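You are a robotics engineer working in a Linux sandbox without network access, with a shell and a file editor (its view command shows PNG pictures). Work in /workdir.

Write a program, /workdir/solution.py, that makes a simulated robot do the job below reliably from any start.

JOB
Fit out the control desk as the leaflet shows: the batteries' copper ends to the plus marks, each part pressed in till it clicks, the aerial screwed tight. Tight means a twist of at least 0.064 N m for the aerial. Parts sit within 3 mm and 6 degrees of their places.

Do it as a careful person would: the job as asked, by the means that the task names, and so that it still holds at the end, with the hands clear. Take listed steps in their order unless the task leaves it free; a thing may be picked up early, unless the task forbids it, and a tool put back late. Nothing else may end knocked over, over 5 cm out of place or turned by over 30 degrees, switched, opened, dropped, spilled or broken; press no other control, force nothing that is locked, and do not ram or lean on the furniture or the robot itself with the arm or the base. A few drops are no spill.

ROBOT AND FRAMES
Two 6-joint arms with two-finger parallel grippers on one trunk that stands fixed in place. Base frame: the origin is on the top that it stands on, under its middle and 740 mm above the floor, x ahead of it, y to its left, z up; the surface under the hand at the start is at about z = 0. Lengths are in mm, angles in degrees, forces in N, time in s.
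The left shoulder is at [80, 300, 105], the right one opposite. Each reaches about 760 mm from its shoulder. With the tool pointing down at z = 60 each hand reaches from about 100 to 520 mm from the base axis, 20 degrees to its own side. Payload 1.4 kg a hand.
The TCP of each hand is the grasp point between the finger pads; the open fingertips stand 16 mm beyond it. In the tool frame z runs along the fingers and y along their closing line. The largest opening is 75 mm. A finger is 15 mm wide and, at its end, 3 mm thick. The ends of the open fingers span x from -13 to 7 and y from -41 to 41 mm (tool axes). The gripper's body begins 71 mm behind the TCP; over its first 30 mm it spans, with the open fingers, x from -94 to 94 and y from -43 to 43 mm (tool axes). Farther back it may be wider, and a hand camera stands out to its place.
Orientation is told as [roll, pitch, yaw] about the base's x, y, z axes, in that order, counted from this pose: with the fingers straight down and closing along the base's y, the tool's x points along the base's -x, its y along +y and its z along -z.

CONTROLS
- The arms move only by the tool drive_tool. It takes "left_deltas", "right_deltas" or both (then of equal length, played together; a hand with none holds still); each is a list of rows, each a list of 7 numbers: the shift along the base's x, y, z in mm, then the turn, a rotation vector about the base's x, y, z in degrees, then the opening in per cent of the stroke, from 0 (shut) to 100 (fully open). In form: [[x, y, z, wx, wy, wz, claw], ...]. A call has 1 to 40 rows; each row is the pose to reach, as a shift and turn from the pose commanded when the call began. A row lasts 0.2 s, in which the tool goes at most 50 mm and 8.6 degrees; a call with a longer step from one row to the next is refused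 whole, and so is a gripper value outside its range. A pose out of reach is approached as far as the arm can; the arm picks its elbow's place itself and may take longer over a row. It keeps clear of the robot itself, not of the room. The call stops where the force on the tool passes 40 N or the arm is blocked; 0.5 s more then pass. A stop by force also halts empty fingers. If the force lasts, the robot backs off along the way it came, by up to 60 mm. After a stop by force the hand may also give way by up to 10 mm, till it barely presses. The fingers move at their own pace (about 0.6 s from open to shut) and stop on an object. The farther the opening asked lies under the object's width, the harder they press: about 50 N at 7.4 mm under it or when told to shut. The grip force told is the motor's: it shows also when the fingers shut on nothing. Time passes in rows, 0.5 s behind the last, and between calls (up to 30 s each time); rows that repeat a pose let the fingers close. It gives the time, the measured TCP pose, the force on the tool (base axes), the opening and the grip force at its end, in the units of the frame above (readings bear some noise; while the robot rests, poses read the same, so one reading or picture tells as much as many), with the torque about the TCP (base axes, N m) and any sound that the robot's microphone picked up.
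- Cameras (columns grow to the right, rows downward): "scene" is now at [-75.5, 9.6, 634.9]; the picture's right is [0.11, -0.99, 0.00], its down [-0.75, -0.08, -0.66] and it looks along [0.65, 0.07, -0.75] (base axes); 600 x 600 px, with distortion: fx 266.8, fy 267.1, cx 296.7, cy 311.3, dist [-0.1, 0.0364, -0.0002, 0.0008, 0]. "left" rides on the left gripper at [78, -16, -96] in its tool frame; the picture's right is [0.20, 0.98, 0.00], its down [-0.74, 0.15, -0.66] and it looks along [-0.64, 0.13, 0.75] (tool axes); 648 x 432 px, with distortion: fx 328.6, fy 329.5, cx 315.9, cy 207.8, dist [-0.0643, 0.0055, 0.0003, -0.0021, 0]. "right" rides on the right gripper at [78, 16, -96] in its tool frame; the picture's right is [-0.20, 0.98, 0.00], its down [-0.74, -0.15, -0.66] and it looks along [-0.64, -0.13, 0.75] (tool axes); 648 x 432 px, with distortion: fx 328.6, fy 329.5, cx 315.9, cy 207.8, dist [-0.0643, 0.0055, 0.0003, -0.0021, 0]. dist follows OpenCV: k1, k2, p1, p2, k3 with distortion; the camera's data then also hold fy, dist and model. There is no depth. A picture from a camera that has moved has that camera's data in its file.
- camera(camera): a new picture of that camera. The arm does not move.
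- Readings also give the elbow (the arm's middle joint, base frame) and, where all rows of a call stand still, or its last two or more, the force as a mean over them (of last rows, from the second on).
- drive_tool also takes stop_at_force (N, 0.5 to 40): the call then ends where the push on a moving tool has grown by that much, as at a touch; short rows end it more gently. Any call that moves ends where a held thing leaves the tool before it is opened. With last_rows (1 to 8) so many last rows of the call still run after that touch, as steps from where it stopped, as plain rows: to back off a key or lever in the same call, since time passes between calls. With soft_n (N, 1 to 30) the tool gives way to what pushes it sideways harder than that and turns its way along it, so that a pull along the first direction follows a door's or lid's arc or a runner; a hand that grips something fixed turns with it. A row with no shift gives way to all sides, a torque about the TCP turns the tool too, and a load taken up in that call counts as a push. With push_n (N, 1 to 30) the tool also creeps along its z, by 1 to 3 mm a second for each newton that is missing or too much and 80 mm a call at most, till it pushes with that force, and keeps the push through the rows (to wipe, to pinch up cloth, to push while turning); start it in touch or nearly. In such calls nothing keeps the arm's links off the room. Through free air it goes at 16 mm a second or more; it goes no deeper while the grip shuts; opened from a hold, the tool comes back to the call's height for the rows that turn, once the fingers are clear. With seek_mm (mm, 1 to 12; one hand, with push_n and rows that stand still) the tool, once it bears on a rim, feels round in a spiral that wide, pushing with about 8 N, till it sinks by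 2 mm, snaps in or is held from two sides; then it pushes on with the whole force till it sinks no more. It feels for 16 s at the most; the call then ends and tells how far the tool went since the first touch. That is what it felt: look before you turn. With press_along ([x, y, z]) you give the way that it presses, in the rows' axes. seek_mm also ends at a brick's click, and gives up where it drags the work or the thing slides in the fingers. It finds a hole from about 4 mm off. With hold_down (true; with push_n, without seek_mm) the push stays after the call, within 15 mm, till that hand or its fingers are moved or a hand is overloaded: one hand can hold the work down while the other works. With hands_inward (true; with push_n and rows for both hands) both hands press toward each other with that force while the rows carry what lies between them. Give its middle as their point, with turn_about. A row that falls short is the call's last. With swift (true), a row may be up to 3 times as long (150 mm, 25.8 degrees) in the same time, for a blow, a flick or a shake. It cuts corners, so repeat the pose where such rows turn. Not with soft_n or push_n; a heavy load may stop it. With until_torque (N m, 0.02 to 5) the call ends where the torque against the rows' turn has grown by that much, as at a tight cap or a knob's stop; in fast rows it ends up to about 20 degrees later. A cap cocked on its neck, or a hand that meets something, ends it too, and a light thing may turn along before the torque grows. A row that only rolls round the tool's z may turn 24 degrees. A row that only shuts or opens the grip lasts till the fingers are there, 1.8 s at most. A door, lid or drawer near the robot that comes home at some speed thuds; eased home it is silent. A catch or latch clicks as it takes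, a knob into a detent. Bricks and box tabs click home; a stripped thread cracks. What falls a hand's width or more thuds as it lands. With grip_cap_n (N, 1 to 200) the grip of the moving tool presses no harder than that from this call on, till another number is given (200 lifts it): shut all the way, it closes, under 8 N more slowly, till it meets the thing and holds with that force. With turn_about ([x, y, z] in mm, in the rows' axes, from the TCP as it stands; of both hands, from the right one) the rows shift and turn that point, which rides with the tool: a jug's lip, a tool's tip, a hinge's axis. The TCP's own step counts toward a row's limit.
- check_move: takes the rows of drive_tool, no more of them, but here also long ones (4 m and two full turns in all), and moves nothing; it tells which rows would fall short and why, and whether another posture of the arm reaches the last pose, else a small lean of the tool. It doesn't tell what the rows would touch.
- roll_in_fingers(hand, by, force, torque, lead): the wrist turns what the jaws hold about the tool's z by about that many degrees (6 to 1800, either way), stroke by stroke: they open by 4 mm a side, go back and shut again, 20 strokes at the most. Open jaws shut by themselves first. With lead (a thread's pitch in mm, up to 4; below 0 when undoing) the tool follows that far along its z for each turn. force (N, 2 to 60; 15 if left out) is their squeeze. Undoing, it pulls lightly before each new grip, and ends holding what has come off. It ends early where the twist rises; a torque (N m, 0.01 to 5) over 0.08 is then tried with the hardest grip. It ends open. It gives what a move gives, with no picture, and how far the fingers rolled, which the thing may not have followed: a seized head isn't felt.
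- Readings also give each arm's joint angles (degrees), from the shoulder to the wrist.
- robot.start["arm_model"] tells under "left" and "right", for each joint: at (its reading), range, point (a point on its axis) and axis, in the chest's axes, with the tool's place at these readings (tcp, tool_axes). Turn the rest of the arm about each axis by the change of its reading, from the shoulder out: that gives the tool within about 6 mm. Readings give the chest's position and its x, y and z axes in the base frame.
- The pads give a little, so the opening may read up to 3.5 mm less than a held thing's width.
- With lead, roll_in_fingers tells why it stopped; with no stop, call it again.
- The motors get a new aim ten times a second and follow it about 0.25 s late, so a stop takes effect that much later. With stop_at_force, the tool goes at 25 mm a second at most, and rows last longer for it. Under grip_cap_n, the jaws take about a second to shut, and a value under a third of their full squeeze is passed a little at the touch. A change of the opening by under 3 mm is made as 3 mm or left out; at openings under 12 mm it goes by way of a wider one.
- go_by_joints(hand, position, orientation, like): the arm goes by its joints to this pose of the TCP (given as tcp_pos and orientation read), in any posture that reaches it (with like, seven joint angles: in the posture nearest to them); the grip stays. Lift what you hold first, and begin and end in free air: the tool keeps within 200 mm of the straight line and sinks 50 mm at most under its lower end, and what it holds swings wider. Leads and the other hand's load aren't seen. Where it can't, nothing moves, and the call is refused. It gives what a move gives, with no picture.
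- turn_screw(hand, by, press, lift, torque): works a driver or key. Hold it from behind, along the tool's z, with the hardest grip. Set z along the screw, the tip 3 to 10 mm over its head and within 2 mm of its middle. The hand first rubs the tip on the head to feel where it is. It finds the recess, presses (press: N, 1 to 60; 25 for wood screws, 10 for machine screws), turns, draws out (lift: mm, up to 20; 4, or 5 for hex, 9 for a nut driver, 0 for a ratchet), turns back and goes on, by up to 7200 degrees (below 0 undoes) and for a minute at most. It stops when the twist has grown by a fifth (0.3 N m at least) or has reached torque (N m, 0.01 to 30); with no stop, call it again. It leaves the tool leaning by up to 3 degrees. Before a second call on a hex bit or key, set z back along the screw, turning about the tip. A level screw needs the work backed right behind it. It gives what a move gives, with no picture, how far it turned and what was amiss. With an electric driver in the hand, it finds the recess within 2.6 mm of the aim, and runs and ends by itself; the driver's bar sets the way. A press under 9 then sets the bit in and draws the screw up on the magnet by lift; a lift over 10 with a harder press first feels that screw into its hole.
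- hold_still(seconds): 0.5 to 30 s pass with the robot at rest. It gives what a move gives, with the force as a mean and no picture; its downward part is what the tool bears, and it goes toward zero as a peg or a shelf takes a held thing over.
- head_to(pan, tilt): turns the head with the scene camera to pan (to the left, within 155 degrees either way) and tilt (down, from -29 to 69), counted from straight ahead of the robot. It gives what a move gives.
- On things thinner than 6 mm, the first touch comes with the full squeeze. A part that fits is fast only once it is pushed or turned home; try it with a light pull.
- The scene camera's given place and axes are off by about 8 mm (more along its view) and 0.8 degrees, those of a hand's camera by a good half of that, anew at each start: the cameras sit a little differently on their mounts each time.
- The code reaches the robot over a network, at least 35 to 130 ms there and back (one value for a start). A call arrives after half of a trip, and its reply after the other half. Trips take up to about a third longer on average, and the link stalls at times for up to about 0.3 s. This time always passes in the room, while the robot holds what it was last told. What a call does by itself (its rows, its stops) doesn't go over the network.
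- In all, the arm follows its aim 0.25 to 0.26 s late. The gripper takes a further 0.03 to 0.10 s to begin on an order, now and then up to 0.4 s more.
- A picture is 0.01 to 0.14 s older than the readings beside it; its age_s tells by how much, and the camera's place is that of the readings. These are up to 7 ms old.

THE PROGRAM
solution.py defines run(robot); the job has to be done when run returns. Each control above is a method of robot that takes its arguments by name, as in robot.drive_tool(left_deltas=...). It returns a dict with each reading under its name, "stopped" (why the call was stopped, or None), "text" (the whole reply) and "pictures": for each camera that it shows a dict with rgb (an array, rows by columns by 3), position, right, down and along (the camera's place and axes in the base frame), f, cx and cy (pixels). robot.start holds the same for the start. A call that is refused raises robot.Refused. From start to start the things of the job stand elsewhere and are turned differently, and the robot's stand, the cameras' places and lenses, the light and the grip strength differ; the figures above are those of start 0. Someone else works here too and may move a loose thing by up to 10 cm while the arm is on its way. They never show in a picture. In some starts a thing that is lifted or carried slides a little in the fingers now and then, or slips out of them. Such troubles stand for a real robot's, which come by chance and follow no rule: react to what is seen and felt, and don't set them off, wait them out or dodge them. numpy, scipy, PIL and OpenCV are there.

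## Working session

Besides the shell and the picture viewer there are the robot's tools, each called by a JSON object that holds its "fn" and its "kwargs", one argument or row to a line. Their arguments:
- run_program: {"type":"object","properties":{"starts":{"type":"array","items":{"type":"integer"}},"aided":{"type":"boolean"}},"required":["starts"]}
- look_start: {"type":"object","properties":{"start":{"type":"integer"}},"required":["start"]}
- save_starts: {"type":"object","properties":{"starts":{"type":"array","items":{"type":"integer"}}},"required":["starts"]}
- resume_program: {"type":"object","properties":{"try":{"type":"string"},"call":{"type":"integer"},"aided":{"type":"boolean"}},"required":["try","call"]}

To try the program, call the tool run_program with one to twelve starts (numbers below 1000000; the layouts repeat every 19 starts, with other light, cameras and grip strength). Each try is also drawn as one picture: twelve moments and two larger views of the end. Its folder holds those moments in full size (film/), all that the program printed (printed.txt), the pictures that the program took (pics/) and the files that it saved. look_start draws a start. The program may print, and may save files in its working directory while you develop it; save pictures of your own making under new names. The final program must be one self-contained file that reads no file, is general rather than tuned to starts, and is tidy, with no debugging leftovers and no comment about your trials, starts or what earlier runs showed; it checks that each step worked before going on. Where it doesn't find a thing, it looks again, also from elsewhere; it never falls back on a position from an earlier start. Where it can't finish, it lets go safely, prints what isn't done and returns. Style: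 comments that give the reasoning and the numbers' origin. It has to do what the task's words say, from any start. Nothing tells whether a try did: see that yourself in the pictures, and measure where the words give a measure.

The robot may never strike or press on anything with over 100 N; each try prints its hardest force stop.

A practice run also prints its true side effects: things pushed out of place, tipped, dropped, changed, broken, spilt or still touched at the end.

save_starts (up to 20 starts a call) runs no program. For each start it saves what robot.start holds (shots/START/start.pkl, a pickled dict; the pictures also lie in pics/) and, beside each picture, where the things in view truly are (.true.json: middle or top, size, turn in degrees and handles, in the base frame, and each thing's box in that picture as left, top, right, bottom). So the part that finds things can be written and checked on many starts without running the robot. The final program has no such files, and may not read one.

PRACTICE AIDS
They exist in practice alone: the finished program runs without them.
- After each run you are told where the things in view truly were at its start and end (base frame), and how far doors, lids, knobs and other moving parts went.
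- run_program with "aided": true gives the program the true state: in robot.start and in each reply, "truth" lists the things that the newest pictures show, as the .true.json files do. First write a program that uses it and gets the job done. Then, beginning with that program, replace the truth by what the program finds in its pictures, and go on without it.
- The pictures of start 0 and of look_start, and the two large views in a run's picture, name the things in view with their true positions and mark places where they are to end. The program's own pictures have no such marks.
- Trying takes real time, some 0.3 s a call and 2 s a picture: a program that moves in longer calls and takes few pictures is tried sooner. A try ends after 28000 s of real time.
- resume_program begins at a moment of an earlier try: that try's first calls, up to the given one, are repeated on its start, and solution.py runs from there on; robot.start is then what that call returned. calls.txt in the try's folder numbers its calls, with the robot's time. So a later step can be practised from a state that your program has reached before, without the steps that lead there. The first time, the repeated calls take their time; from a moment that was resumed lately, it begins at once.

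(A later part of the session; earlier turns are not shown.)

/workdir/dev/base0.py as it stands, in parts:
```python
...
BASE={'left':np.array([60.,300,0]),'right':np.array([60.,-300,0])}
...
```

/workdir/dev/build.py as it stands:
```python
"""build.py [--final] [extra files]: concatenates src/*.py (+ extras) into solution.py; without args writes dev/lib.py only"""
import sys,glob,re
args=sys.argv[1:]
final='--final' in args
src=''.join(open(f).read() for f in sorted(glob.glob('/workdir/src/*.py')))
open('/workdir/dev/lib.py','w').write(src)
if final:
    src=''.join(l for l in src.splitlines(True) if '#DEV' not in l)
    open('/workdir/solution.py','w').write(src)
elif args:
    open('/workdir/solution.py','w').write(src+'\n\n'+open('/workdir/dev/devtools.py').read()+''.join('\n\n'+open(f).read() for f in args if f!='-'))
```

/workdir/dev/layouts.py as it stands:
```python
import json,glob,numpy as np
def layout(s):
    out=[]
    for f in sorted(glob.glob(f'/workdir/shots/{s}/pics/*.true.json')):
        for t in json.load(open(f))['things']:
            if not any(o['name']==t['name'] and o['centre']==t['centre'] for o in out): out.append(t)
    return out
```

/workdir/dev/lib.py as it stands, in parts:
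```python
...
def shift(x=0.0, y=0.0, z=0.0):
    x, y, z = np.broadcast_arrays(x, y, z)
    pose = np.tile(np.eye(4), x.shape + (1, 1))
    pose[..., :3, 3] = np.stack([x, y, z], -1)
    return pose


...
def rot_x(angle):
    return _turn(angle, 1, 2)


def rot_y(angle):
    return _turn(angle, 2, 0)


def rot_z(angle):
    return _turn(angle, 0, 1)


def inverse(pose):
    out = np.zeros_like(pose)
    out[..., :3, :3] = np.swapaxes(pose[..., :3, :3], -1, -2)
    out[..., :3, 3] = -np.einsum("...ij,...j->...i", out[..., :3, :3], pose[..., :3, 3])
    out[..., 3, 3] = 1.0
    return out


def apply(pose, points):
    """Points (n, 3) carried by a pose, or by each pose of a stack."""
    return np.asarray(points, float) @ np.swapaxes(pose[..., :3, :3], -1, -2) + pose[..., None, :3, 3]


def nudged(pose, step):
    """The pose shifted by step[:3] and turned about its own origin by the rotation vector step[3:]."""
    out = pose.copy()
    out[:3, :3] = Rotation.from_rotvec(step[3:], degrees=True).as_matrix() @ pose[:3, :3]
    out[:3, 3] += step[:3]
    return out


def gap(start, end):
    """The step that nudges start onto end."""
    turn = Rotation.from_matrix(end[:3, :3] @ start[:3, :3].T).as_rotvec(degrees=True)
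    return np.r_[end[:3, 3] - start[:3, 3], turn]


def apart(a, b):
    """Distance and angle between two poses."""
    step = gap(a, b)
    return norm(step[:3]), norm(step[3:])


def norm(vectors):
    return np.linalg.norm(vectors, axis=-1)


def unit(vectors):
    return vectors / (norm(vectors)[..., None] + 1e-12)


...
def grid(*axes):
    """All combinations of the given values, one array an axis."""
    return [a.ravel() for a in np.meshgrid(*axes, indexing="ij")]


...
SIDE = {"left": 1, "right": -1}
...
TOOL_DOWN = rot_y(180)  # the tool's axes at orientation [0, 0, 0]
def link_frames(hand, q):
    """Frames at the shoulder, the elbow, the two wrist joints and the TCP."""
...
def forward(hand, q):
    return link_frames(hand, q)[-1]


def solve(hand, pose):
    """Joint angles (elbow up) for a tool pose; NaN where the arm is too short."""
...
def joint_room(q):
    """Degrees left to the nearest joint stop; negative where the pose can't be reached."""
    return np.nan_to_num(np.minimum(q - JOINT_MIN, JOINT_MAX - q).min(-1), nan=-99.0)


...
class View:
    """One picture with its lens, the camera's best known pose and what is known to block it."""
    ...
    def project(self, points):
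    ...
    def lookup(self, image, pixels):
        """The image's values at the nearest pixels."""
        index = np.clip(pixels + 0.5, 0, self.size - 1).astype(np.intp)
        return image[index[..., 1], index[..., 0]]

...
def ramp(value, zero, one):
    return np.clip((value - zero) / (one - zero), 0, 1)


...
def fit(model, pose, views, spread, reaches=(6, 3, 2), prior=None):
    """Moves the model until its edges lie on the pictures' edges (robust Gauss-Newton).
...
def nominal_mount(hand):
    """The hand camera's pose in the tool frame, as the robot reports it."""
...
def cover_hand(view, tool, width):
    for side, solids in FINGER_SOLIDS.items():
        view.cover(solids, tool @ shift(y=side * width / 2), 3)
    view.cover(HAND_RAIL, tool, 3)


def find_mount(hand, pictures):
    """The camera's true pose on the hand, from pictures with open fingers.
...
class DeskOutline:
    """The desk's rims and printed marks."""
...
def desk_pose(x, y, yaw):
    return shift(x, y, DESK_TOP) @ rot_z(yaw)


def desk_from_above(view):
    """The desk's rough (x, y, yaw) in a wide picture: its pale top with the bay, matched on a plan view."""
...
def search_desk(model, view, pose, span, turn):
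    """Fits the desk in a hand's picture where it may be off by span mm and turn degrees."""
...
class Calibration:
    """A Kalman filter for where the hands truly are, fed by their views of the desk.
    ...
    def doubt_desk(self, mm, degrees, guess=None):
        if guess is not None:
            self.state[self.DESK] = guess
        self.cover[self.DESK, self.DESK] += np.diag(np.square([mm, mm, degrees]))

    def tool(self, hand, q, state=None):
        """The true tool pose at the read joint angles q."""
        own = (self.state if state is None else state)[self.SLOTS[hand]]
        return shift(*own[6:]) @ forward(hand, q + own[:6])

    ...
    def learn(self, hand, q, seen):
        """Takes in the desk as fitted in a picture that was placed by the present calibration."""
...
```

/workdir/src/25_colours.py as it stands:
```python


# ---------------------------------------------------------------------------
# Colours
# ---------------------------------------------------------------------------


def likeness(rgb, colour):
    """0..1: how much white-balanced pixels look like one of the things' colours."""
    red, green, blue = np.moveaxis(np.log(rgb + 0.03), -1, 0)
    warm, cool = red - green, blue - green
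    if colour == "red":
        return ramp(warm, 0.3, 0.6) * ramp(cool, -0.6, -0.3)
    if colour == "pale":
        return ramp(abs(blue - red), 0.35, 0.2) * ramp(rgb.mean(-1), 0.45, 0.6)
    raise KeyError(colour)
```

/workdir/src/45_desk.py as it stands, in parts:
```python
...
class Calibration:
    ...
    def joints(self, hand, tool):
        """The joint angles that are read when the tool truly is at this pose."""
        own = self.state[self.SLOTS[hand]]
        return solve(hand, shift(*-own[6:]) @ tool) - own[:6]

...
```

View /workdir/v/a.png

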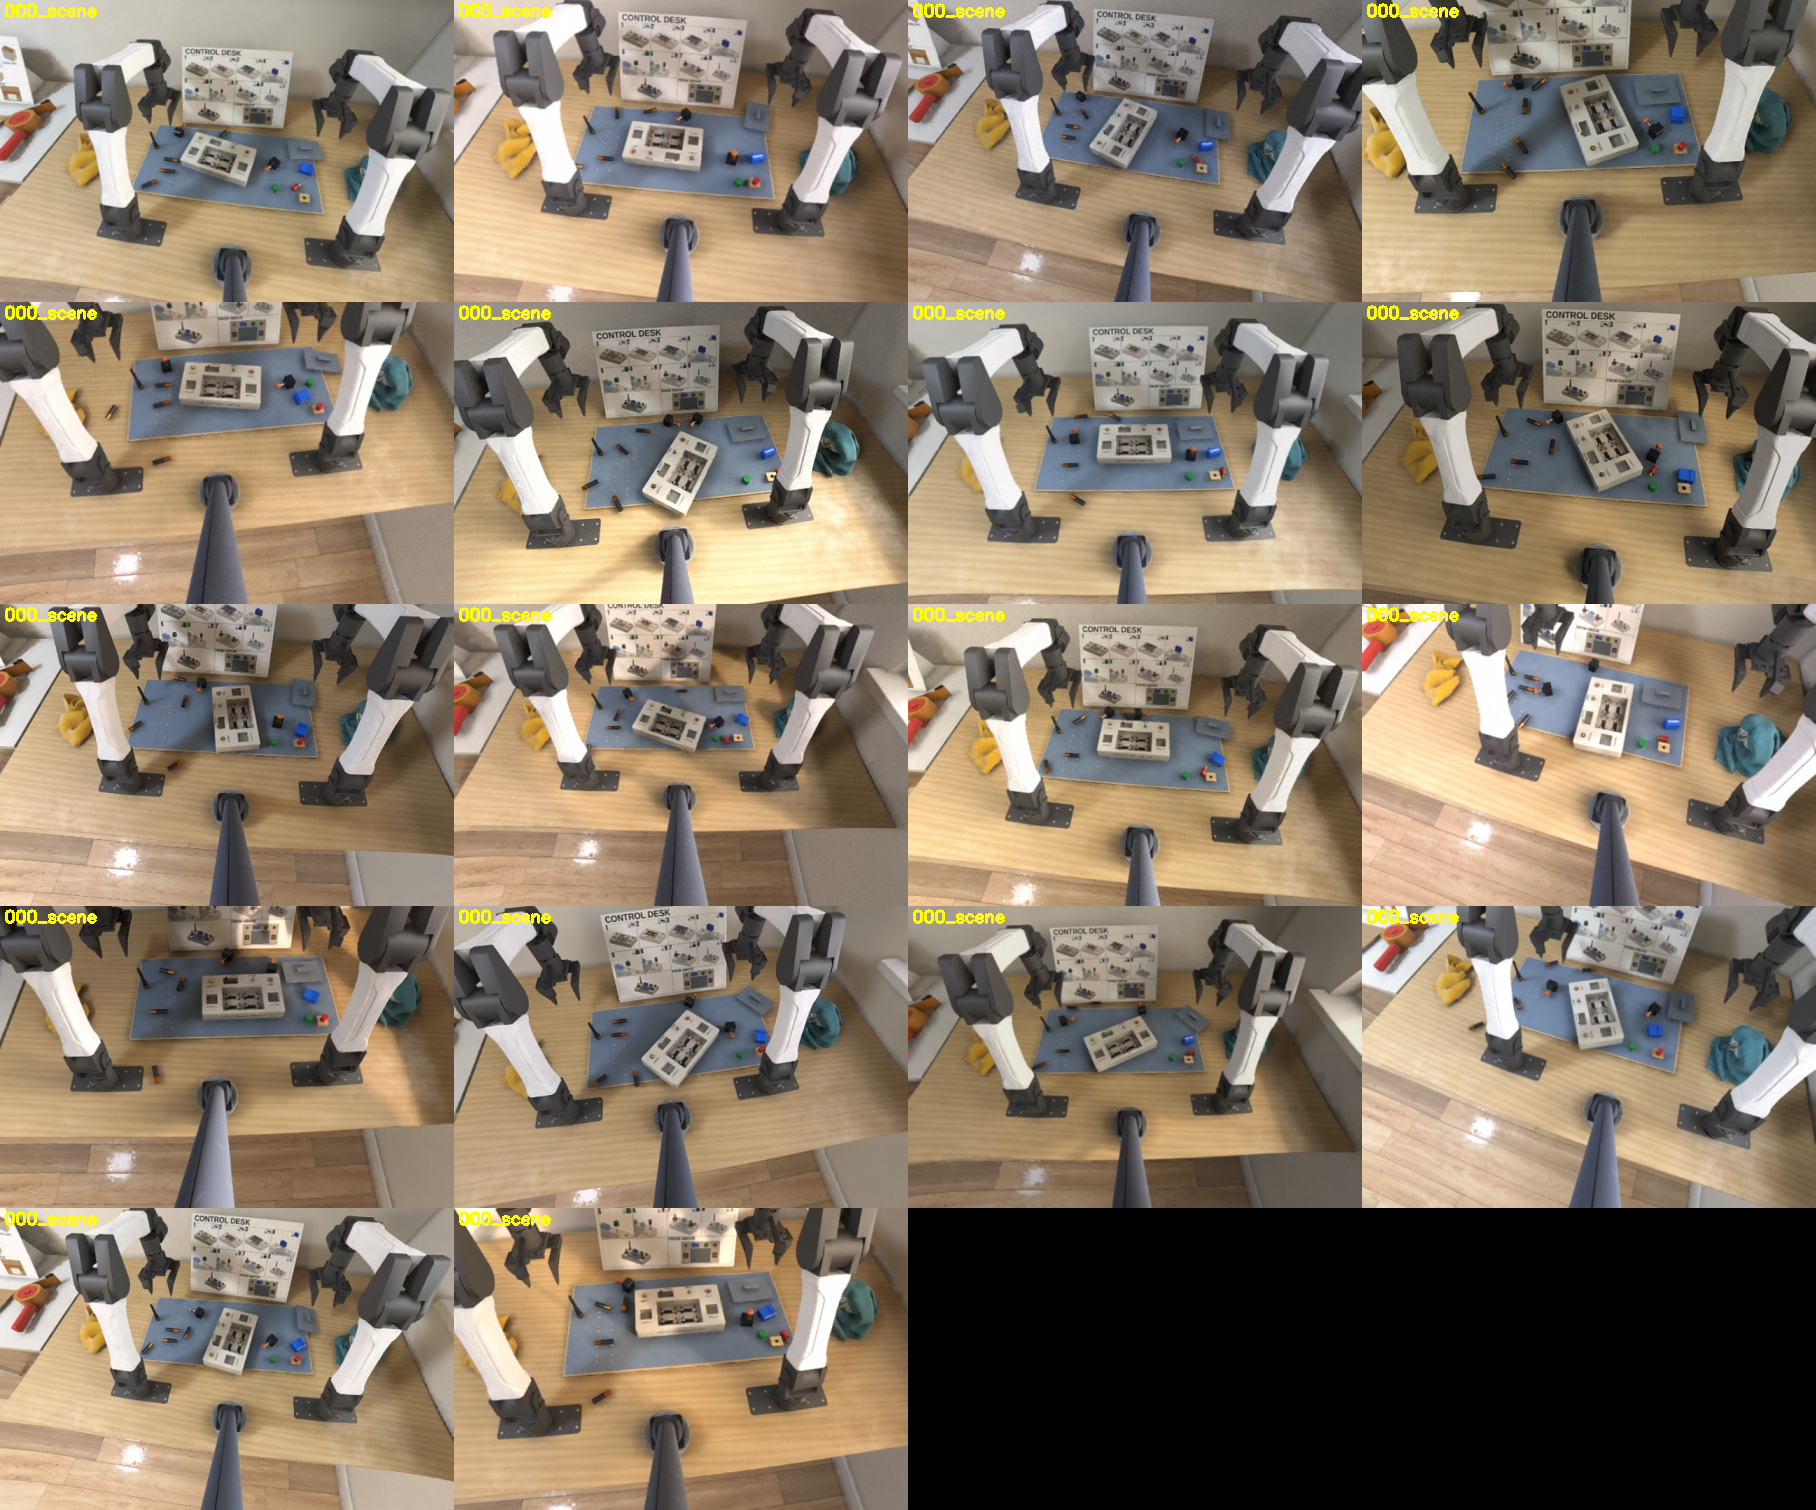

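```bash
cd /workdir/dev && cat > t4.py <<'E'
from lib import *
import pickle
from layouts import *
np.set_printoptions(precision=2,suppress=True,linewidth=220)
def ch(px):
    l=np.log(px.reshape(-1,3)+4.0); return np.array([np.median(l[:,0]-l[:,1]),np.median(l[:,2]-l[:,1]),np.median(px)/255])
for i in range(19):
    s=pickle.load(open(f'../shots/{i}/start.pkl','rb'))
    L={t['name']:t for t in layout(i)}
    v=View(s['pictures']['scene']); im=v.picture['rgb']
    d=L['control desk'];D=desk_pose(*d['centre'][:2],d['yaw'])
    desk=ch(v.lookup(im,v.project(apply(D,[(x,y,0) for x in(-100,-70,0,60,70,100) for y in(15,25,35,55,-50)]))))
    b=L['radio board'];B=shift(*b['centre'][:2],9)
    x,y=grid(np.arange(-140,140,10),np.r_[np.arange(-290,-150,10),np.arange(150,290,10)])
    board=ch(v.lookup(im,v.project(apply(B,np.c_[x,y,0*x]))))
    x,y=grid(np.arange(0,100,10),np.r_[np.arange(-200,-60,10),np.arange(60,200,10)])
    wood=ch(v.lookup(im,v.project(np.c_[x,y,0*x])))
    arm=[];base=[]
    for h in SIDE:
        T=shift(*s[h+'_tcp_pos']);T[:3,:3]=Rotation.from_euler('xyz',s[h+'_orientation'],degrees=True).as_matrix()@TOOL_DOWN[:3,:3]
        F=link_frames(h,solve(h,T))
        arm.append(apply(F[0],[(0,y,z) for z in range(70,190,5) for y in(-8,0,8)]))
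    arm=ch(v.lookup(im,v.project(np.concatenate(arm))))
    print(i,'desk',desk,'board',board-desk*[1,1,0],'wood',wood-desk*[1,1,0],'arm',arm-desk*[1,1,0],'all',ch(im)-desk*[1,1,0])
E
python3 t4.py
```

```text
0 desk [ 0.03 -0.09  0.66] board [-0.17  0.23  0.43] wood [ 0.12 -0.21  0.63] arm [-0.03  0.09  0.9 ] all [ 0.04 -0.04  0.55]
1 desk [ 0.07 -0.06  0.7 ] board [-0.17  0.21  0.47] wood [ 0.12 -0.21  0.61] arm [-0.06  0.06  0.98] all [ 0.03 -0.04  0.58]
2 desk [ 0.02 -0.01  0.62] board [-0.15  0.21  0.35] wood [ 0.14 -0.25  0.53] arm [-0.01  0.04  0.84] all [ 0.05 -0.06  0.49]
3 desk [ 0.02 -0.12  0.53] board [-0.17  0.25  0.36] wood [ 0.12 -0.21  0.52] arm [-0.02  0.09  0.82] all [0.02 0.01 0.51]
4 desk [ 0.07 -0.1   0.65] board [-0.16  0.23  0.43] wood [ 0.12 -0.21  0.62] arm [-0.04  0.08  0.93] all [ 0.03 -0.01  0.56]
5 desk [ 0.03 -0.09  0.75] board [-0.14  0.19  0.45] wood [ 0.11 -0.23  0.77] arm [-0.02  0.06  0.9 ] all [ 0.04 -0.03  0.44]
6 desk [ 0.02 -0.06  0.65] board [-0.17  0.22  0.44] wood [ 0.12 -0.2   0.69] arm [-0.02  0.06  0.93] all [ 0.02 -0.03  0.53]
7 desk [ 0.05 -0.12  0.55] board [-0.15  0.2   0.35] wood [ 0.13 -0.24  0.52] arm [-0.02  0.08  0.73] all [ 0.02 -0.02  0.43]
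8 desk [ 0.09 -0.12  0.52] board [-0.21  0.28  0.38] wood [ 0.09 -0.19  0.49] arm [-0.07  0.13  0.8 ] all [-0.02  0.04  0.54]
9 desk [ 0.07 -0.09  0.62] board [-0.13  0.18  0.43] wood [ 0.14 -0.25  0.59] arm [-0.02  0.07  0.87] all [ 0.04 -0.02  0.49]
10 desk [ 0.06 -0.11  0.68] board [-0.15  0.2   0.45] wood [ 0.13 -0.24  0.63] arm [-0.02  0.07  0.93] all [ 0.05 -0.05  0.54]
11 desk [ 0.05 -0.07  0.89] board [-0.12  0.18  0.54] wood [ 0.14 -0.22  0.74] arm [-0.03  0.08  0.92] all [ 0.03 -0.01  0.65]
12 desk [-0.05 -0.06  0.59] board [-0.18  0.24  0.44] wood [ 0.11 -0.2   0.58] arm [-0.03  0.09  0.89] all [-0.01  0.01  0.6 ]
13 desk [ 0.08 -0.1   0.52] board [-0.14  0.18  0.33] wood [ 0.11 -0.24  0.44] arm [-0.03  0.06  0.76] all [ 0.06 -0.07  0.47]
14 desk [ 0.04 -0.05  0.71] board [-0.15  0.2   0.38] wood [ 0.14 -0.25  0.53] arm [-0.01  0.05  0.84] all [ 0.03 -0.04  0.53]
15 desk [ 0.07 -0.13  0.58] board [-0.17  0.23  0.34] wood [ 0.13 -0.23  0.48] arm [-0.05  0.08  0.84] all [ 0.01 -0.    0.44]
16 desk [ 0.01 -0.03  0.72] board [-0.16  0.21  0.45] wood [ 0.13 -0.22  0.64] arm [-0.01  0.04  0.99] all [ 0.02 -0.02  0.62]
17 desk [ 0.05 -0.09  0.64] board [-0.17  0.23  0.43] wood [ 0.12 -0.22  0.61] arm [-0.02  0.07  0.9 ] all [ 0.04 -0.03  0.62]
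18 desk [ 0.12 -0.17  0.7 ] board [-0.15  0.22  0.45] wood [ 0.11 -0.21  0.59] arm [-0.09  0.12  0.98] all [0.01 0.   0.53]
```

```bash
cd /workdir && python3 - <<'E'
import re
s=open('src/25_colours.py').read()
s=s.replace('''def likeness(rgb, colour):''','''def neutralising(pixels):
    """The gains that make these pixels' middle colour grey."""
    logs = np.log(pixels.reshape(-1, 3) + 4.0)
    return np.exp(np.median(logs[:, 1:2] - logs, 0))


def likeness(rgb, colour):''').replace("ramp(abs(blue - red), 0.35, 0.2)","ramp(abs(blue - red), 0.27, 0.15)")
open('src/25_colours.py','w').write(s)
E
python3 dev/build.py; cd dev; cat > t3.py <<'E'
from lib import *
import pickle,json,time
np.set_printoptions(precision=1,suppress=True,linewidth=200)
for i in range(19):
    s=pickle.load(open(f'../shots/{i}/start.pkl','rb'));t0=time.time()
    d=[t for t in json.load(open(f'../shots/{i}/pics/000_scene.true.json'))['things'] if t['name']=='control desk'][0]
    p=s['pictures']['scene']
    g,sc=desk_from_above(View(p,None,neutralising(p['rgb'])));t1=time.time()
    print(i,g-[*d['centre'][:2],d['yaw']],round(sc,2),round(t1-t0,2),end=' | ')
E
python3 t3.py; cat > t5.py <<'E'
from lib import *
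import pickle,sys,time
from layouts import *
np.set_printoptions(precision=1,suppress=True,linewidth=200)
def read(r,h):
    T=shift(*r[h+'_tcp_pos']);T[:3,:3]=Rotation.from_euler('xyz',r[h+'_orientation'],degrees=True).as_matrix()@TOOL_DOWN[:3,:3];return T
for run,st in(('006_start6',6),('006_start18',18),('006_start25',6)):
    log=pickle.load(open(f'../runs/{run}/log.pkl','rb'))
    s=log[0][2];p=s['pictures']['scene']
    g,_=desk_from_above(View(p,None,neutralising(p['rgb'])))
    C=Calibration();C.doubt_desk(15,2,g)
    M={h:find_mount(h,[s['pictures'][h]])[0] for h in SIDE}
    last=s;n={'left':0,'right':0}
    d=[t for t in layout(st) if t['name']=='control desk'][0];print(run,d['centre'],d['yaw'],g)
    for name,k,r in log[1:]:
        if name!='camera': last=r;continue
        h=k['camera']
        if h=='scene':continue
        pic=r['pictures'][h];v=View(pic)
        q=solve(h,v.told@inverse(nominal_mount(h)))
        T=C.tool(h,q);v.pose=T@M[h];cover_hand(v,T,last[h+'_gripper_width']);t0=time.time()
        f=search_desk(DeskOutline(),v,C.desk,36,7.5) if n[h]==0 else search_desk(DeskOutline(),v,C.desk,9,2.5) if n[h]<3 else fit(DeskOutline(),C.desk,[v],[5,5,5,2,2,2],(10,6,4,3,2))
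        n[h]+=1
        e=gap(C.desk,f.pose);su=C.learn(h,q,f)
        print(' ',h[0],e,round(f.share,2),int(f.count),round(su,1),C.state[C.DESK],round(time.time()-t0,2))
    print(C.state)
E
python3 t5.py
```

```text
0 [ 2.1  2.9 -0.1] 0.75 0.65 | 1 [ 4.4 16.   0.4] 0.76 0.36 | 2 [-8.2  0.1  0.4] 0.77 0.32 | 3 [ 3.   2.7 -0.8] 0.74 0.33 | 4 [ 3.9 -4.8 -0.2] 0.71 0.26 | 5 [-3.5 -4.6 -0.2] 0.8 0.36 | 6 [-0.2 -1.4 -0. ] 0.71 0.28 | 7 [17.4 -6.8  0.8] 0.77 0.31 | 8 [ 9.6 -6.9 -0.1] 0.69 0.27 | 9 [ 3.3 -2.5 -0.5] 0.74 0.29 | 10 [-6.8 -4.5 -0.1] 0.73 0.3 | 11 [ 1.6 -7.4 -0.4] 0.75 0.33 | 12 [3.7 8.2 0.9] 0.74 0.33 | 13 [ 1.   9.1 -0.9] 0.68 0.34 | 14 [-8.2 -3.7 -0. ] 0.8 0.36 | 15 [-1.3  2.9 -0.8] 0.71 0.34 | 16 [3.2 7.2 0.1] 0.74 0.34 | 17 [-8.3 -4.  -0.8] 0.76 0.3 | 18 [-1.4  2.9 -1.1] 0.72 0.32 | 006_start6 [330.0, -10.0, 35.0] -90.0 [329.8 -11.4 -90. ]
  l [0.6 4.1 2.7 0.8 1.3 3.4] 0.92 303 1.8 [334.5 -13.2 -88.9] 1.31
  l [ 0.7  0.3 -1.   0.4 -0.6 -0.3] 0.97 218 4.7 [333.5 -12.9 -89.5] 0.3
  l [-0.8 -0.6  0.6 -0.3  0.  -0.1] 0.93 302 3.8 [332.  -11.7 -89.6] 0.34
  l [ 0.3 -0.1  1.5 -0.3 -0.5  0. ] 0.94 249 6.9 [332.5 -12.7 -89.8] 0.08
  l [ 0.8  0.8 -0.1  0.1  0.5  0.1] 0.95 228 5.1 [332.4 -12.1 -89.9] 0.08
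  l [ 0.1 -0.4  0.5  0.  -0.2  0. ] 0.96 245 1.4 [332.5 -12.4 -90. ] 0.08
  l [-0.5  0.3  0.6  0.   0.3  0.1] 0.96 331 3.3 [332.7 -12.5 -90. ] 0.09
  l [ 0.7  0.5 -0.5  0.2  0.2  0.2] 0.96 265 2.7 [332.7 -12.4 -90. ] 0.07
  l [-0.5 -0.2 -0.4  0.1 -0.1 -0.1] 0.95 299 1.8 [332.6 -12.3 -90.1] 0.08
  l [-0.3 -1.3  0.7 -0.3 -0.  -0.1] 0.93 231 7.4 [332.3 -12.3 -90.1] 0.09
  l [ 0.2  0.4  1.4 -0.2 -0.4 -0.2] 0.97 285 7.5 [332.4 -12.4 -90.2] 0.09
  l [ 0.4 -0.   0.3 -0.1  0.3  0.2] 0.94 297 4.1 [332.5 -12.4 -90.2] 0.09Traceback (most recent call last):
  File "/workdir/dev/t5.py", line 24, in <module>
    e=gap(C.desk,f.pose);su=C.learn(h,q,f)
                            ~~~~~~~^^^^^^^
  File "/workdir/dev/lib.py", line 640, in learn
    noise = np.linalg.inv(seen.information + 1e-3 * np.eye(6)) + np.diag(np.square([0.7] * 3 + [0.17] * 3))
                          ~~~~~~~~~~~~~~~~~^~~~~~~~~~~~~~~~~~
TypeError: unsupported operand type(s) for +: 'NoneType' and 'float'
```

```bash
cd /workdir/dev && sed -i 's/^        n\[h\]+=1/        if f.count<40: print("  skip",h,f.count);continue\n        n[h]+=1/' t5.py && python3 t5.py | tail -n +14 | cut -c1-110
```

```text
  skip left 0.0
  skip left 0.0
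  skip left 0.0
  skip left 0.0
  skip left 0.0
  r [-8.6 11.5  0.   3.2  0.8 -0.7] 0.92 213 1.9 [330.3 -13.8 -90.5] 1.05
  r [ 0.2 -0.  -0.1 -0.  -0.  -0.1] 0.92 343 0.2 [330.4 -13.7 -90.5] 0.38
  r [-0.8 -0.7  0.2  0.2  0.2 -0.1] 0.98 341 3.0 [329.4 -14.  -90.7] 0.43
  r [ 0.1  0.9 -0.   0.  -0.   0.2] 0.96 216 2.0 [329.6 -13.9 -90.6] 0.09
  r [-1.1 -0.7 -0.1 -0.   0.1 -0.1] 0.97 195 2.5 [328.9 -14.1 -90.7] 0.09
  r [-0.7  0.2 -0.5  0.   0.1  0.2] 0.98 282 2.5 [328.9 -14.1 -90.7] 0.09
  r [ 0.3 -0.2  0.6  0.1 -0.2  0.1] 0.97 277 2.1 [329.1 -14.  -90.7] 0.08
  r [-0.7  0.6  0.6 -0.   0.   0.1] 0.96 257 2.7 [328.9 -14.1 -90.7] 0.09
  r [ 0.  -0.5 -0.   0.   0.2 -0.1] 0.98 219 1.1 [328.8 -14.2 -90.7] 0.1
  r [-0.4  0.4  0.2  0.   0.2  0.1] 0.96 242 1.4 [328.8 -14.2 -90.7] 0.09
  r [ 0.9 -0.2  0.4  0.   0.2 -0.2] 0.96 256 3.6 [328.8 -14.1 -90.7] 0.09
  r [ 0.2  0.9 -0.   0.1  0.1 -0. ] 0.95 430 2.0 [328.9 -14.1 -90.7] 0.1
  skip right 0.0
  skip right 0.0
  skip right 0.0
  skip right 0.0
  skip right 0.0
[ -0.5   0.4   0.   -1.   -1.    3.4  -1.1   0.6  -1.4  -0.1   0.5   0.2   1.5  -2.2  -0.6   1.2  -0.4  -1.3 3
006_start18 [325.0, -58.0, 35.0] -90.0 [323.6 -55.1 -91.1]
  l [  0.5 -11.1   9.1  -2.   -0.9   0.3] 0.92 330 0.9 [320.9 -57.2 -90.8] 1.42
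  l [-4.3  0.1 -0.4  0.6  0.5 -0.2] 0.99 203 7.2 [321.4 -59.9 -89.4] 0.27
  l [-1.  -1.2  1.  -0.4 -0.2 -0.2] 0.93 336 6.8 [319.8 -58.7 -89.5] 0.27
  l [ 0.5  1.  -0.7  0.3  0.4  0.1] 0.96 213 4.8 [319.9 -58.2 -89.6] 0.06
  l [-1.2 -0.5 -0.9  0.3  0.3 -0.1] 0.96 235 5.8 [320.5 -59.  -89.5] 0.08
  l [-1.5 -1.6  1.1 -0.4 -0.  -0.1] 0.94 270 11.2 [320.1 -58.7 -89.8] 0.09
  l [ 0.7 -0.1  0.3 -0.   0.1  0.3] 0.92 273 3.2 [320.3 -58.8 -89.8] 0.09
  l [ 0.4  0.8 -0.4  0.   0.2  0.1] 0.94 346 3.1 [320.2 -58.6 -89.7] 0.09
  l [ 0.4 -0.2  0.8 -0.1  0.   0.2] 0.94 371 2.9 [320.4 -58.8 -89.8] 0.09
  l [ 1.1  0.3 -0.4  0.  -0.   0.1] 0.97 233 2.7 [320.4 -58.7 -89.8] 0.07
  l [-0.1  0.9 -1.1  0.4  0.3  0.1] 0.93 141 4.6 [319.8 -58.1 -89.7] 0.08
  l [-1.1 -1.1  0.5 -0.1  0.1 -0.1] 0.96 234 5.2 [320.  -58.3 -89.9] 0.09
  skip left 0.0
  skip left 0.0
  skip left 0.0
  skip left 0.0
  skip left 0.0
  r [-2.1 16.4  4.6  5.3  0.3 -1.7] 0.97 172 4.8 [317.9 -61.4 -90.2] 0.89
  r [-0.4  2.1  0.9  0.3 -0.2 -0. ] 0.97 263 3.3 [315.2 -62.4 -90.6] 0.31
  r [ 0.1 -1.3 -1.3  0.   0.5 -0.2] 0.98 206 7.6 [314.7 -62.9 -90.7] 0.23
  r [-0.1  0.1  0.2  0.1  0.1 -0.1] 0.96 235 0.4 [314.7 -62.9 -90.7] 0.07
  r [ 1.3 -0.9  0.4  0.1  0.2 -0.2] 0.96 255 6.6 [314.8 -62.8 -90.7] 0.08
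  r [ 0.6 -1.7 -0.4 -0.1  0.3 -0.1] 0.97 257 6.9 [314.4 -63.2 -90.7] 0.08
  r [ 0.1  0.5 -1.3  0.2  0.4 -0.2] 0.95 396 7.5 [315.1 -62.7 -90.6] 0.09
  r [-0.2  0.6  0.8  0.  -0.1  0.1] 0.96 228 2.1 [315.2 -62.7 -90.6] 0.09
  r [-0.8 -2.  -0.3 -0.1  0.4 -0. ] 0.95 244 11.2 [314.8 -62.8 -90.7] 0.09
  r [ 0.8 -0.5 -0.6  0.1  0.  -0.1] 0.97 236 3.0 [314.7 -62.8 -90.7] 0.1
  r [-0.5 -0.5 -1.   0.1  0.3 -0.1] 0.95 281 5.1 [314.9 -62.7 -90.7] 0.12
  r [-2.1  0.  -0.1 -0.   0.5  0.2] 0.98 260 14.0 [314.9 -62.7 -90.7] 0.11
  skip right 0.0
  skip right 0.0
  skip right 0.0
  skip right 0.0
  skip right 0.0
[ -0.8   0.4   0.4   1.    0.8  -0.8   0.3  -0.4  -2.5   0.8   0.4   1.1   1.8  -3.7  -0.7   0.3   0.9   0.1 3
006_start25 [330.0, -10.0, 35.0] -90.0 [328.5 -16.4 -90.1]
  l [ 1.4 10.3  2.7  0.6  1.4  3. ] 0.95 297 1.6 [333.8 -12.4 -89.2] 1.28
  l [ 1.   0.1 -0.2  0.4 -0.8 -0.2] 0.98 211 4.6 [332.3 -12.  -90. ] 0.36
  l [-1.  -0.9  0.8 -0.   0.  -0.2] 0.96 297 3.6 [330.6 -11.  -90.1] 0.4
  l [ 0.7  0.3  1.4 -0.1 -0.3  0. ] 0.95 246 3.4 [331.5 -12.3 -90.2] 0.09
  l [ 0.1  0.7  0.6 -0.   0.2  0.2] 0.94 218 2.0 [331.1 -11.7 -90.1] 0.09
  l [-0.4 -0.4  0.2 -0.1 -0.2 -0. ] 0.97 240 1.0 [331.  -11.7 -90.2] 0.09
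  l [-0.7 -0.2  0.4 -0.1  0.3  0.1] 0.97 327 3.1 [331.2 -11.9 -90.2] 0.1
  l [ 0.5  0.2 -0.4  0.1  0.   0.2] 0.94 249 1.2 [331.2 -11.8 -90.2] 0.09
  l [-0.8  0.  -0.5  0.1 -0.1 -0.2] 0.96 288 2.4 [331.  -11.8 -90.2] 0.09
  l [-0.8 -1.   0.2 -0.2  0.1 -0.2] 0.95 228 4.6 [330.8 -11.7 -90.3] 0.09
  l [-0.   0.8  1.4  0.2 -0.3 -0.2] 0.97 276 7.9 [330.9 -11.8 -90.4] 0.09
  l [ 0.3 -0.   0.1 -0.2  0.1  0.3] 0.96 298 3.4 [330.9 -11.8 -90.4] 0.1
  skip left 0.0
  skip left 0.0
  skip left 0.0
  skip left 0.0
  skip left 0.0
  r [-8.6  9.7  0.3  3.   1.  -0.5] 0.95 216 1.8 [328.9 -13.5 -90.7] 0.84
  r [ 0.8 -0.5  0.2 -0.1  0.1 -0.2] 0.87 326 0.9 [329.7 -13.5 -90.5] 0.38
  r [-0.9 -0.5 -0.6  0.4  0.3 -0. ] 0.97 341 6.3 [328.4 -13.9 -90.8] 0.37
  r [ 0.2  1.1  0.1 -0.1 -0.1  0.3] 0.97 219 3.5 [328.7 -13.7 -90.7] 0.07
  r [-0.9 -0.1 -0.   0.1  0.  -0.1] 0.95 189 0.9 [328.2 -13.7 -90.8] 0.09
  r [-0.5  0.2 -0.6  0.   0.2  0.2] 0.97 274 3.1 [328.2 -13.7 -90.8] 0.09
  r [ 0.1  0.2  0.5  0.1 -0.2  0. ] 0.96 269 1.5 [328.4 -13.7 -90.8] 0.1
  r [ 0.   0.1  1.  -0.  -0.2  0. ] 0.96 258 2.0 [328.5 -13.6 -90.8] 0.09
  r [ 0.2 -0.3  0.1  0.2  0.3 -0.1] 0.98 217 2.3 [328.4 -13.6 -90.8] 0.1
  r [-0.4  0.5  0.2 -0.1 -0.   0.1] 0.97 240 1.6 [328.4 -13.7 -90.8] 0.09
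  r [ 0.5 -0.4  0.6 -0.2  0.1 -0.1] 0.95 254 2.7 [328.5 -13.6 -90.7] 0.1
  r [ 0.3  0.6  0.   0.3  0.2 -0.1] 0.96 430 4.0 [328.7 -13.5 -90.7] 0.11
  skip right 0.0
  skip right 0.0
  skip right 1.0
  skip right 0.0
  skip right 0.0
[ -0.5   0.3   0.3  -1.1  -0.8   3.1  -0.9  -0.7  -1.4  -0.1   0.6   0.1   1.2  -2.3  -0.7   0.8   0.5  -1.2 3
```

```bash
cd /workdir && cat > src/50_space.py <<'E'


# ---------------------------------------------------------------------------
# Keeping clear: the arm is a set of spheres (x, y, z, radius), all else is boxes
# ---------------------------------------------------------------------------

FAR = 40.0  # clearances are only told apart up to here

# One finger, with y counted from its pad: points on its skin near the tip, spheres farther up.
FINGER_SPHERES = np.array(
    [(x, y, z, 0.0) for z, back, thick in ((16, -4.2, 2.7), (7, -12, 4.3), (-2, -19.5, 5.9), (-12, -28, 7.6))
     for x in (FRONT, (FRONT + back) / 2, back) for y in (0, thick)]
    + [(x, r, z, r + 2) for z, back, r in ((-24, -40, 6.5), (-37, -52, 9.0), (-52, -66, 12.0))
       for x in np.linspace(FRONT - r, back + r, 3)])
BODY_SPHERES = np.array(
    [(x, y, -72, 18.0) for x in (-66, -36, -7) for y in (-52, -26, 0, 26, 52)]
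    + [(-44, 0, z, 40.0) for z in (-105, -140, -170)] + [(25, 0, -110, 24.0)])


def carried(pose, spheres):
    centres = apply(pose, spheres[:, :3])
    return np.concatenate([centres, np.broadcast_to(spheres[:, 3:], centres.shape[:-1] + (1,))], -1)


def hand_spheres(hand, width):
    fingers = [(FINGER_SPHERES + [0, width / 2, 0, 0]) * [1, side, 1, 1] for side in (-1, 1)]
    return np.concatenate([*fingers, BODY_SPHERES, [(86, -17 * SIDE[hand], -105, 34.0)]])


def link_spheres(hand, q):
    """Spheres along the forearm and the wrist."""
    _, elbow, pitch, _, _ = link_frames(hand, q)
    forearm = np.array([(x, 0, FOREARM[1], 38.0) for x in np.linspace(60, FOREARM[0], 5)])
    return np.concatenate([carried(elbow, forearm), carried(pitch, np.array([(40, 0, 0, 42.0), (WRIST, 0, 30, 42.0)]))], -2)


def box(pose, x, y, z):
    """A box from its extents in the frame of the pose: (pose of its middle, half sizes)."""
    low, high = np.array([x, y, z], float).T
    return pose @ shift(*(low + high) / 2), (high - low) / 2


def clearance(spheres, boxes):
    """The least distance from a set of spheres, or from each set of a stack, to any of the boxes."""
    flat = spheres.reshape(-1, 4)
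    room = np.full(len(flat), FAR)
    x, y, z, radius = np.ascontiguousarray(flat.T)
    for pose, half in boxes:
        middle, extent = pose[:3, 3], abs(pose[:3, :3]) @ half + FAR
        near = np.flatnonzero(z - radius < middle[2] + extent[2])
        near = near[np.maximum(abs(x[near] - middle[0]) - extent[0], abs(y[near] - middle[1]) - extent[1]) < radius[near]]
        beyond = abs((flat[near, :3] - middle) @ pose[:3, :3]) - half
        distance = norm(np.maximum(beyond, 0)) + np.minimum(beyond.max(1), 0) - radius[near]
        room[near] = np.minimum(room[near], distance)
    return room.reshape(spheres.shape[:-1]).min(-1)


def arm_boxes(hand, q):
    """Boxes round an arm that stands still."""
    shoulder, elbow, pitch, yaw, tool = link_frames(hand, q)
    return [box(shoulder, (-45, 45), (-50, 50), (0, UPPER_ARM + 45)), box(elbow, (0, 280), (-45, 45), (-20, 100)),
            box(pitch, (0, 115), (-45, 45), (-45, 70)), box(tool, (-90, 115), (-70, 70), (-170, TIP))]


def own_clearance(hand, q, spheres):
    """The least distance from the hand's spheres to its own arm's base and upper arm."""
    shoulder = link_frames(hand, q)[0]
    local = np.concatenate([apply(inverse(shoulder), spheres[..., :3]), spheres[..., 3:]], -1)
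    upper_arm = clearance(local, [box(np.eye(4), (-32, 32), (-36, 36), (-30, UPPER_ARM - 60))])
    return np.minimum(upper_arm, clearance(spheres, base_boxes(hand)))


def base_boxes(hand):
    foot = shift(*BASE[hand])
    return [box(foot, (-40, 40), (-40, 40), (0, 120)), box(foot, (-37, 37), (-100, 100), (0, 10))]


TABLE = box(np.eye(4), (-300, 900), (-900, 900), (-100, 0))
CAMERA_POLE = box(np.eye(4), (-42, 42), (-42, 42), (0, 700))
E
cat > src/55_arm.py <<'E'


# ---------------------------------------------------------------------------
# Moving one arm. Poses handed to an Arm are true ones; it turns them into readings.
# ---------------------------------------------------------------------------

ROW_MM, ROW_DEGREES = 42.0, 8.0  # a little under what one row may do


def poses_between(start, end, mm, degrees):
    """Evenly spaced poses on the straight way to end, the last being end."""
    step = gap(start, end)
    count = int(max(1, np.ceil(norm(step[:3]) / mm), np.ceil(norm(step[3:]) / degrees)))
    return [nudged(start, step * (k + 1) / count) for k in range(count)]


def joints_between(hand, start, end):
    """Joint angles on the straight way through joint space, one row apart."""
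    probe = forward(hand, np.linspace(start, end, 9))
    turns = np.degrees(Rotation.from_matrix(probe[1:, :3, :3] @ np.swapaxes(probe[:-1, :3, :3], 1, 2)).magnitude())
    rows = 8 * max(norm(np.diff(probe[:, :3, 3], axis=0)).max() / ROW_MM, turns.max() / ROW_DEGREES)
    return np.linspace(start, end, int(np.ceil(max(rows, abs(end - start).max() / 12, 1))) + 1)[1:]


class Arm:
    def __init__(self, robot, hand, calibration):
        self.robot, self.hand, self.calibration = robot, hand, calibration
        self.mount, self.balance = nominal_mount(hand), np.ones(3)
        self.opening = OPEN  # as asked for
        self.sounds = ""
        self.note(robot.start)
        self.aim = self.read  # the commanded pose, which the rows count from

    def note(self, reply):
        self.read = shift(*reply[self.hand + "_tcp_pos"])
        turn = Rotation.from_euler("xyz", reply[self.hand + "_orientation"], degrees=True)
        self.read[:3, :3] = turn.as_matrix() @ TOOL_DOWN[:3, :3]
        self.q = solve(self.hand, self.read)
        self.width = reply[self.hand + "_gripper_width"]
        self.force = np.array(reply[self.hand + "_wrist_force"])

    @property
    def tool(self):
        return self.calibration.tool(self.hand, self.q)

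    def reading_for(self, tool):
        return forward(self.hand, self.calibration.joints(self.hand, tool))

    def play(self, aims, **options):
        """Drives through the aims, one a row. False if the arm was stopped or fell short."""
        while len(aims):
            steps = [gap(self.aim, aim) for aim in aims[:40]]
            # A rotation vector wraps round at half a turn, so a call ends before that.
            count = next((k for k, step in enumerate(steps) if norm(step[3:]) > 170), len(steps))
            rows = [[*map(float, step), 100 * self.opening / OPEN] for step in steps[:count]]
            self.reply = self.robot.drive_tool(**{self.hand + "_deltas": rows}, **options)
            self.note(self.reply)
            self.aim, aims = aims[count - 1], aims[count:]
            if self.reply["stopped"] or "out of reach" in self.reply["text"]:
                self.aim = self.read
                return False
        return True

    def follow(self, route):
        """Drives along a route of read joint angles."""
        route = [solve(self.hand, self.aim), *route]
        q = np.concatenate([joints_between(self.hand, a, b) for a, b in zip(route, route[1:])])
        return self.play(forward(self.hand, q))

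    def straight(self, tool, mm=15.0, **options):
        return self.play(poses_between(self.aim, self.reading_for(tool), mm, 5.0), **options)

    def grip(self, opening):
        self.opening = opening
        return self.play([self.aim])

    def look(self):
        picture = self.robot.camera(camera=self.hand)["pictures"][self.hand]
        view = View(picture, self.tool @ self.mount, self.balance)
        cover_hand(view, self.tool, self.width)
        return view
E
cat > dev/devtools.py <<'E'
import pickle as _pickle, time as _time, json as _json
np.set_printoptions(precision=1, suppress=True, linewidth=220)
_LOG = open("dev.txt", "w")
def log(*a):
    print(*[round(float(x), 2) if isinstance(x, (float, np.floating)) else x for x in a], file=_LOG); _LOG.flush()
_KEEP = open("keep.pkl", "wb")
def keep(tag, **k):
    """dumps records; Views are stored without their pixels (pics/ has them, in order)"""
    def slim(v):
        if isinstance(v, View):
            return dict(n=v.picture.get("n"), cam=v.picture.get("cam"), pose=v.pose, balance=v.balance)
        return v
    _pickle.dump((tag, {a: slim(b) for a, b in k.items()}), _KEEP); _KEEP.flush()
class Spy:
    def __init__(s, robot):
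        s.r = robot; s.start = robot.start; s.Refused = robot.Refused; s.n = 0; s.pics = 0; s.truth = list(robot.start.get("truth", [])); s.t = 0
    def __getattr__(s, name):
        def call(**k):
            r = getattr(s.r, name)(**k); s.n += 1
            if "truth" in r: s.truth = r["truth"]
            if name == "camera":
                s.pics += 1; r["pictures"][k["camera"]].update(n=s.pics, cam=k["camera"]); log(f"  #{s.n} pic {s.pics} {k['camera']}"); return r
            h = k.get("hand") or ("left" if "left_deltas" in k else "right" if "right_deltas" in k else s.__dict__.get("h", "left")); s.h = h
            extra = [l for l in r["text"].split("\n") if not l.startswith(("left_", "right_", "time", "chest", "head", "left joints", "right joints")) and l.strip()]
            s.t = r.get("time", s.t)
            log(f"  #{s.n} {name[:5]} {h[0]}", *[f"{len(b)}r {np.round(b[-1], 1)}" if "deltas" in a else f"{a}={b}" for a, b in k.items() if a != "hand"], "t", r.get("time"),
                *[np.array(r[h + "_" + a]) for a in ("tcp_pos", "orientation", "wrist_force", "gripper_width")] if "time" in r else [], *(["!!"] + extra if extra else []))
            return r
        return call
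E
cat > dev/exp1.py <<'E'
def truth_boxes(things):
    out=[TABLE,CAMERA_POLE]
    for t in things:
        if 'size' not in t: 
            c=t['centre']; out.append(box(shift(c[0],c[1],0),(-90,90),(-90,90),(0,t['top_z']))); continue
        c=t['centre'];sx,sy,sz=t['size'];P=shift(c[0],c[1],0)@rot_z(t['yaw'])
        if t['name']=='control desk leaflet':
            out.append(box(P@shift(y=-96)@rot_x(-15),(-215,215),(0,200),(-20,280)));continue
        if t.get('tilt')==90 and t['name']!='battery': sx=sy=max(sx,sz)
        out.append(box(P,(-sx/2,sx/2),(-sy/2,sy/2),t['foot_top_z']))
    return out
def room(arm,q,boxes,width=75):
    s=carried(arm.calibration.tool(arm.hand,q),hand_spheres(arm.hand,width))
    return np.minimum(clearance(np.concatenate([s,link_spheres(arm.hand,q)],-2),boxes),own_clearance(arm.hand,q,s))
def travel(arm,q1,boxes):
    h=arm.hand;q0=arm.q
    def vias(q):
        T=forward(h,q);inw=unit((BASE[h]-T[:3,3])*[1,1,0])
        V=[np.clip(solve(h,shift(*(UP*u+inw*i))@T),JOINT_MIN+5,JOINT_MAX-5) for u,i in((50,0),(100,30),(160,80))]
        return [[]]+[[v] for v in V if np.isfinite(v).all()]
    best=None
    for a in vias(q0):
        for b in vias(q1):
            r=[q0,*a,*b,q1];Q=np.concatenate([np.linspace(x,y,12) for x,y in zip(r,r[1:])])
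            c=room(arm,Q,boxes);cost=sum(len(joints_between(h,x,y)) for x,y in zip(r,r[1:]))+np.sum(np.maximum(0,22-c))*0.5+1000*(c.min()<2)
            if best is None or cost<best[0]: best=(cost,r[1:])
    if best[0]>1000: log('no route');return False
    return arm.follow(best[1])
def setup(robot):
    robot=Spy(robot);s=robot.start;p=s['pictures']['scene']
    cal=Calibration();cal.doubt_desk(15,2,desk_from_above(View(p,None,neutralising(p['rgb'])))[0])
    arms={h:Arm(robot,h,cal) for h in SIDE}
    for h in SIDE: arms[h].mount=find_mount(h,[s['pictures'][h]])[0]
    return robot,cal,arms,s['truth']
def around(arm,point,boxes,back,n,tilts=(-30,0,25),minroom=10):
    yaw,tilt=grid(np.arange(-180,180,15.),tilts)
    T=shift(*point)@rot_z(yaw)@rot_y(-tilt)@TOOL_DOWN@shift(z=-back)
    q=arm.calibration.joints(arm.hand,T);ok=joint_room(q)>5;T,q=T[ok],q[ok]
    if not len(q): return []
    ok=room(arm,q,boxes)>minroom;T,q=T[ok],q[ok]
    if not len(q): return []
    d=unit((T@arm.mount)[:,:3,3]-point);ch=[int(np.argmin(abs(q-arm.q).sum(1)))]
    while len(ch)<min(n,len(q)): ch.append(int(np.argmin((d@d[ch].T).max(1))))
    out=[ch.pop(0)]
    while ch: k=min(ch,key=lambda k:abs(q[k]-q[out[-1]]).sum());ch.remove(k);out.append(k)
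    return q[out]
def calibrate(arm,boxes,n=3):
    cal=arm.calibration
    for i,q in enumerate(around(arm,cal.desk[:3,3],boxes,85,n,(0,15,25),20)):
        travel(arm,q,boxes);v=arm.look()
        f=search_desk(DeskOutline(),v,cal.desk,*((36,7.5) if i==0 else (12,2.5)))
        log('desk',gap(cal.desk,f.pose),f.share,f.count,cal.learn(arm.hand,arm.q,f));keep('desk',view=v,q=arm.q,hand=arm.hand,width=arm.width,fit=f.pose)
PARK=np.array([0,-15,60,80,0,0.])
def run(robot):
    robot,cal,arms,things=setup(robot);boxes=truth_boxes(things)
    L,R=arms['left'],arms['right']
    for arm in(L,R):
        calibrate(arm,boxes);seen=set()
        for t in things:
            if t['name'] in('control desk','radio board','control desk leaflet') or 'size' not in t: continue
            if (t['centre'][1]>0)!=(arm is L) or t['name'] in seen: continue
            seen.add(t['name'])
            for q in around(arm,np.array(t['centre']),boxes,32 if t['name'] not in('aerial','battery cover') else 62,4):
                if travel(arm,q,boxes): keep('part',thing=t,view=arm.look(),q=arm.q,hand=arm.hand,width=arm.width,cal=cal.state)
        for name,xy in (('stud',AERIAL_STUD),('radio',RADIO_POCKET),('bay',(-28,-18))) if arm is L else (('shaft',TRIM_SHAFT),('key',KEY_HOLE),('stick',STICK_POCKETS[1])):
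            for q in around(arm,apply(cal.desk,[(*xy,0)])[0],boxes,45,2,(-30,0,30),6):
                if travel(arm,q,boxes): keep('socket',name=name,view=arm.look(),q=arm.q,hand=arm.hand,width=arm.width,cal=cal.state)
        travel(arm,PARK,boxes)
    keep('end',cal=cal.state,mounts={h:arms[h].mount for h in SIDE})
    print('done',robot.t,robot.pics)
E
cat > dev/exp2.py <<'E'
def run(robot):
    robot,cal,arms,things=setup(robot);boxes=truth_boxes(things)
    L,R=arms['left'],arms['right']
    calibrate(L,boxes)
    p=apply(cal.desk,[(-88,15,0)])[0]
    T=shift(*p)@rot_z(-30)@TOOL_DOWN@shift(z=-56)
    travel(L,cal.joints('left',T),boxes);L.grip(0)
    def err(tag): log(tag,'read-aim',gap(L.aim,L.read))
    err('arrive')
    for i in range(3): L.note(robot.hold_still(seconds=0.5));err('hold')
    v=L.look();log('pic-read',gap(L.read,v.told@inverse(nominal_mount('left'))))
    for i in range(3): L.play([L.aim]);err('still')
    L.play([L.aim]*5);err('still5')
    v=L.look();log('pic-read',gap(L.read,v.told@inverse(nominal_mount('left'))))
    for ax in range(3):
        for d in(0.5,0.5,1,2,-0.5,-0.5,-1,-2):
            a=L.read;L.play([shift(*np.eye(3)[ax]*d)@L.aim]);log('step',ax,d,'moved',gap(a,L.read),'err',gap(L.aim,L.read))
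    for d in(1,1,-1,-1):
        a=L.read;L.play([nudged(L.aim,[0,0,0,0,0,d])]);log('turn',d,'moved',gap(a,L.read),'err',gap(L.aim,L.read))
    for i in range(5):
        L.play([shift(z=-2*k)@L.aim for k in(1,2,3)]);err('down6')
    log('tip height',apply(L.tool,[(0,0,TIP)])[0]-p)
    L.play([shift(z=-2*k)@L.aim for k in range(1,13)],stop_at_force=5);log('touch',apply(L.tool,[(0,0,TIP)])[0]-p)
    for i in range(5):
        L.play([shift(z=-2)@L.aim]*3);log('press',apply(L.tool,[(0,0,TIP)])[0]-p,gap(L.aim,L.read),L.force)
    L.straight(shift(*p)@rot_z(-30)@TOOL_DOWN@shift(z=-22));err('up')
    for n in(8,20):
        L.play([L.aim]*8,push_n=n);log('push',n,apply(L.tool,[(0,0,TIP)])[0]-p,gap(L.aim,L.read),L.force)
        L.note(robot.hold_still(seconds=0.5));log('after',apply(L.tool,[(0,0,TIP)])[0]-p,L.force)
        L.aim=L.read;L.straight(shift(*p)@rot_z(-30)@TOOL_DOWN@shift(z=-22));err('up')
    L.play([L.aim]*2,push_n=12,seek_mm=3,press_along=[0,0,-1]);log('seek',apply(L.tool,[(0,0,TIP)])[0]-p,gap(L.aim,L.read),L.force)
    L.aim=L.read;L.straight(T);L.grip(75);err('up')
    # photograph the right hand
    TL=shift(250,110,190)@rot_z(-75)@rot_y(-45)@TOOL_DOWN
    travel(L,cal.joints('left',TL),boxes)
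    for yaw in(0,90,-70):
        travel(R,cal.joints('right',shift(270,-130,115)@rot_z(yaw)@TOOL_DOWN),boxes)
        keep('hand',view=L.look(),q=R.q,hand='left',width=75)
    travel(R,cal.joints('right',shift(270,-130,115)@rot_z(0)@TOOL_DOWN),boxes);R.grip(0);keep('hand',view=L.look(),q=R.q,hand='left',width=0)
    print('done',robot.t)
E
cat dev/mock.py; python3 - <<'E'
import pickle
s=pickle.load(open('/workdir/runs/006_start6/log.pkl','rb'))[0][2]; print(type(s.get('truth')), list(s))
E
```

```text
import sys,pickle,runpy,os
import numpy as np
class M:
    def __init__(s): s.start=pickle.load(open('/workdir/shots/12/start.pkl','rb'))
    def __getattr__(s,n): return lambda **k: dict(s.start,text='')
os.chdir('/tmp'); runpy.run_path('/workdir/solution.py')['run'](M())
<class 'list'> ['stopped', 'text', 'time', 'left_tcp_pos', 'left_orientation', 'left_wrist_force', 'left_moment', 'left_gripper_width', 'left_grip_force', 'left_joint angles', 'left_elbow', 'right_tcp_pos', 'right_orientation', 'right_wrist_force', 'right_moment', 'right_gripper_width', 'right_grip_force', 'right_joint angles', 'right_elbow', 'chest position', 'chest axes', 'head pan, tilt', 'truth', 'pictures', 'arm_model']
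```

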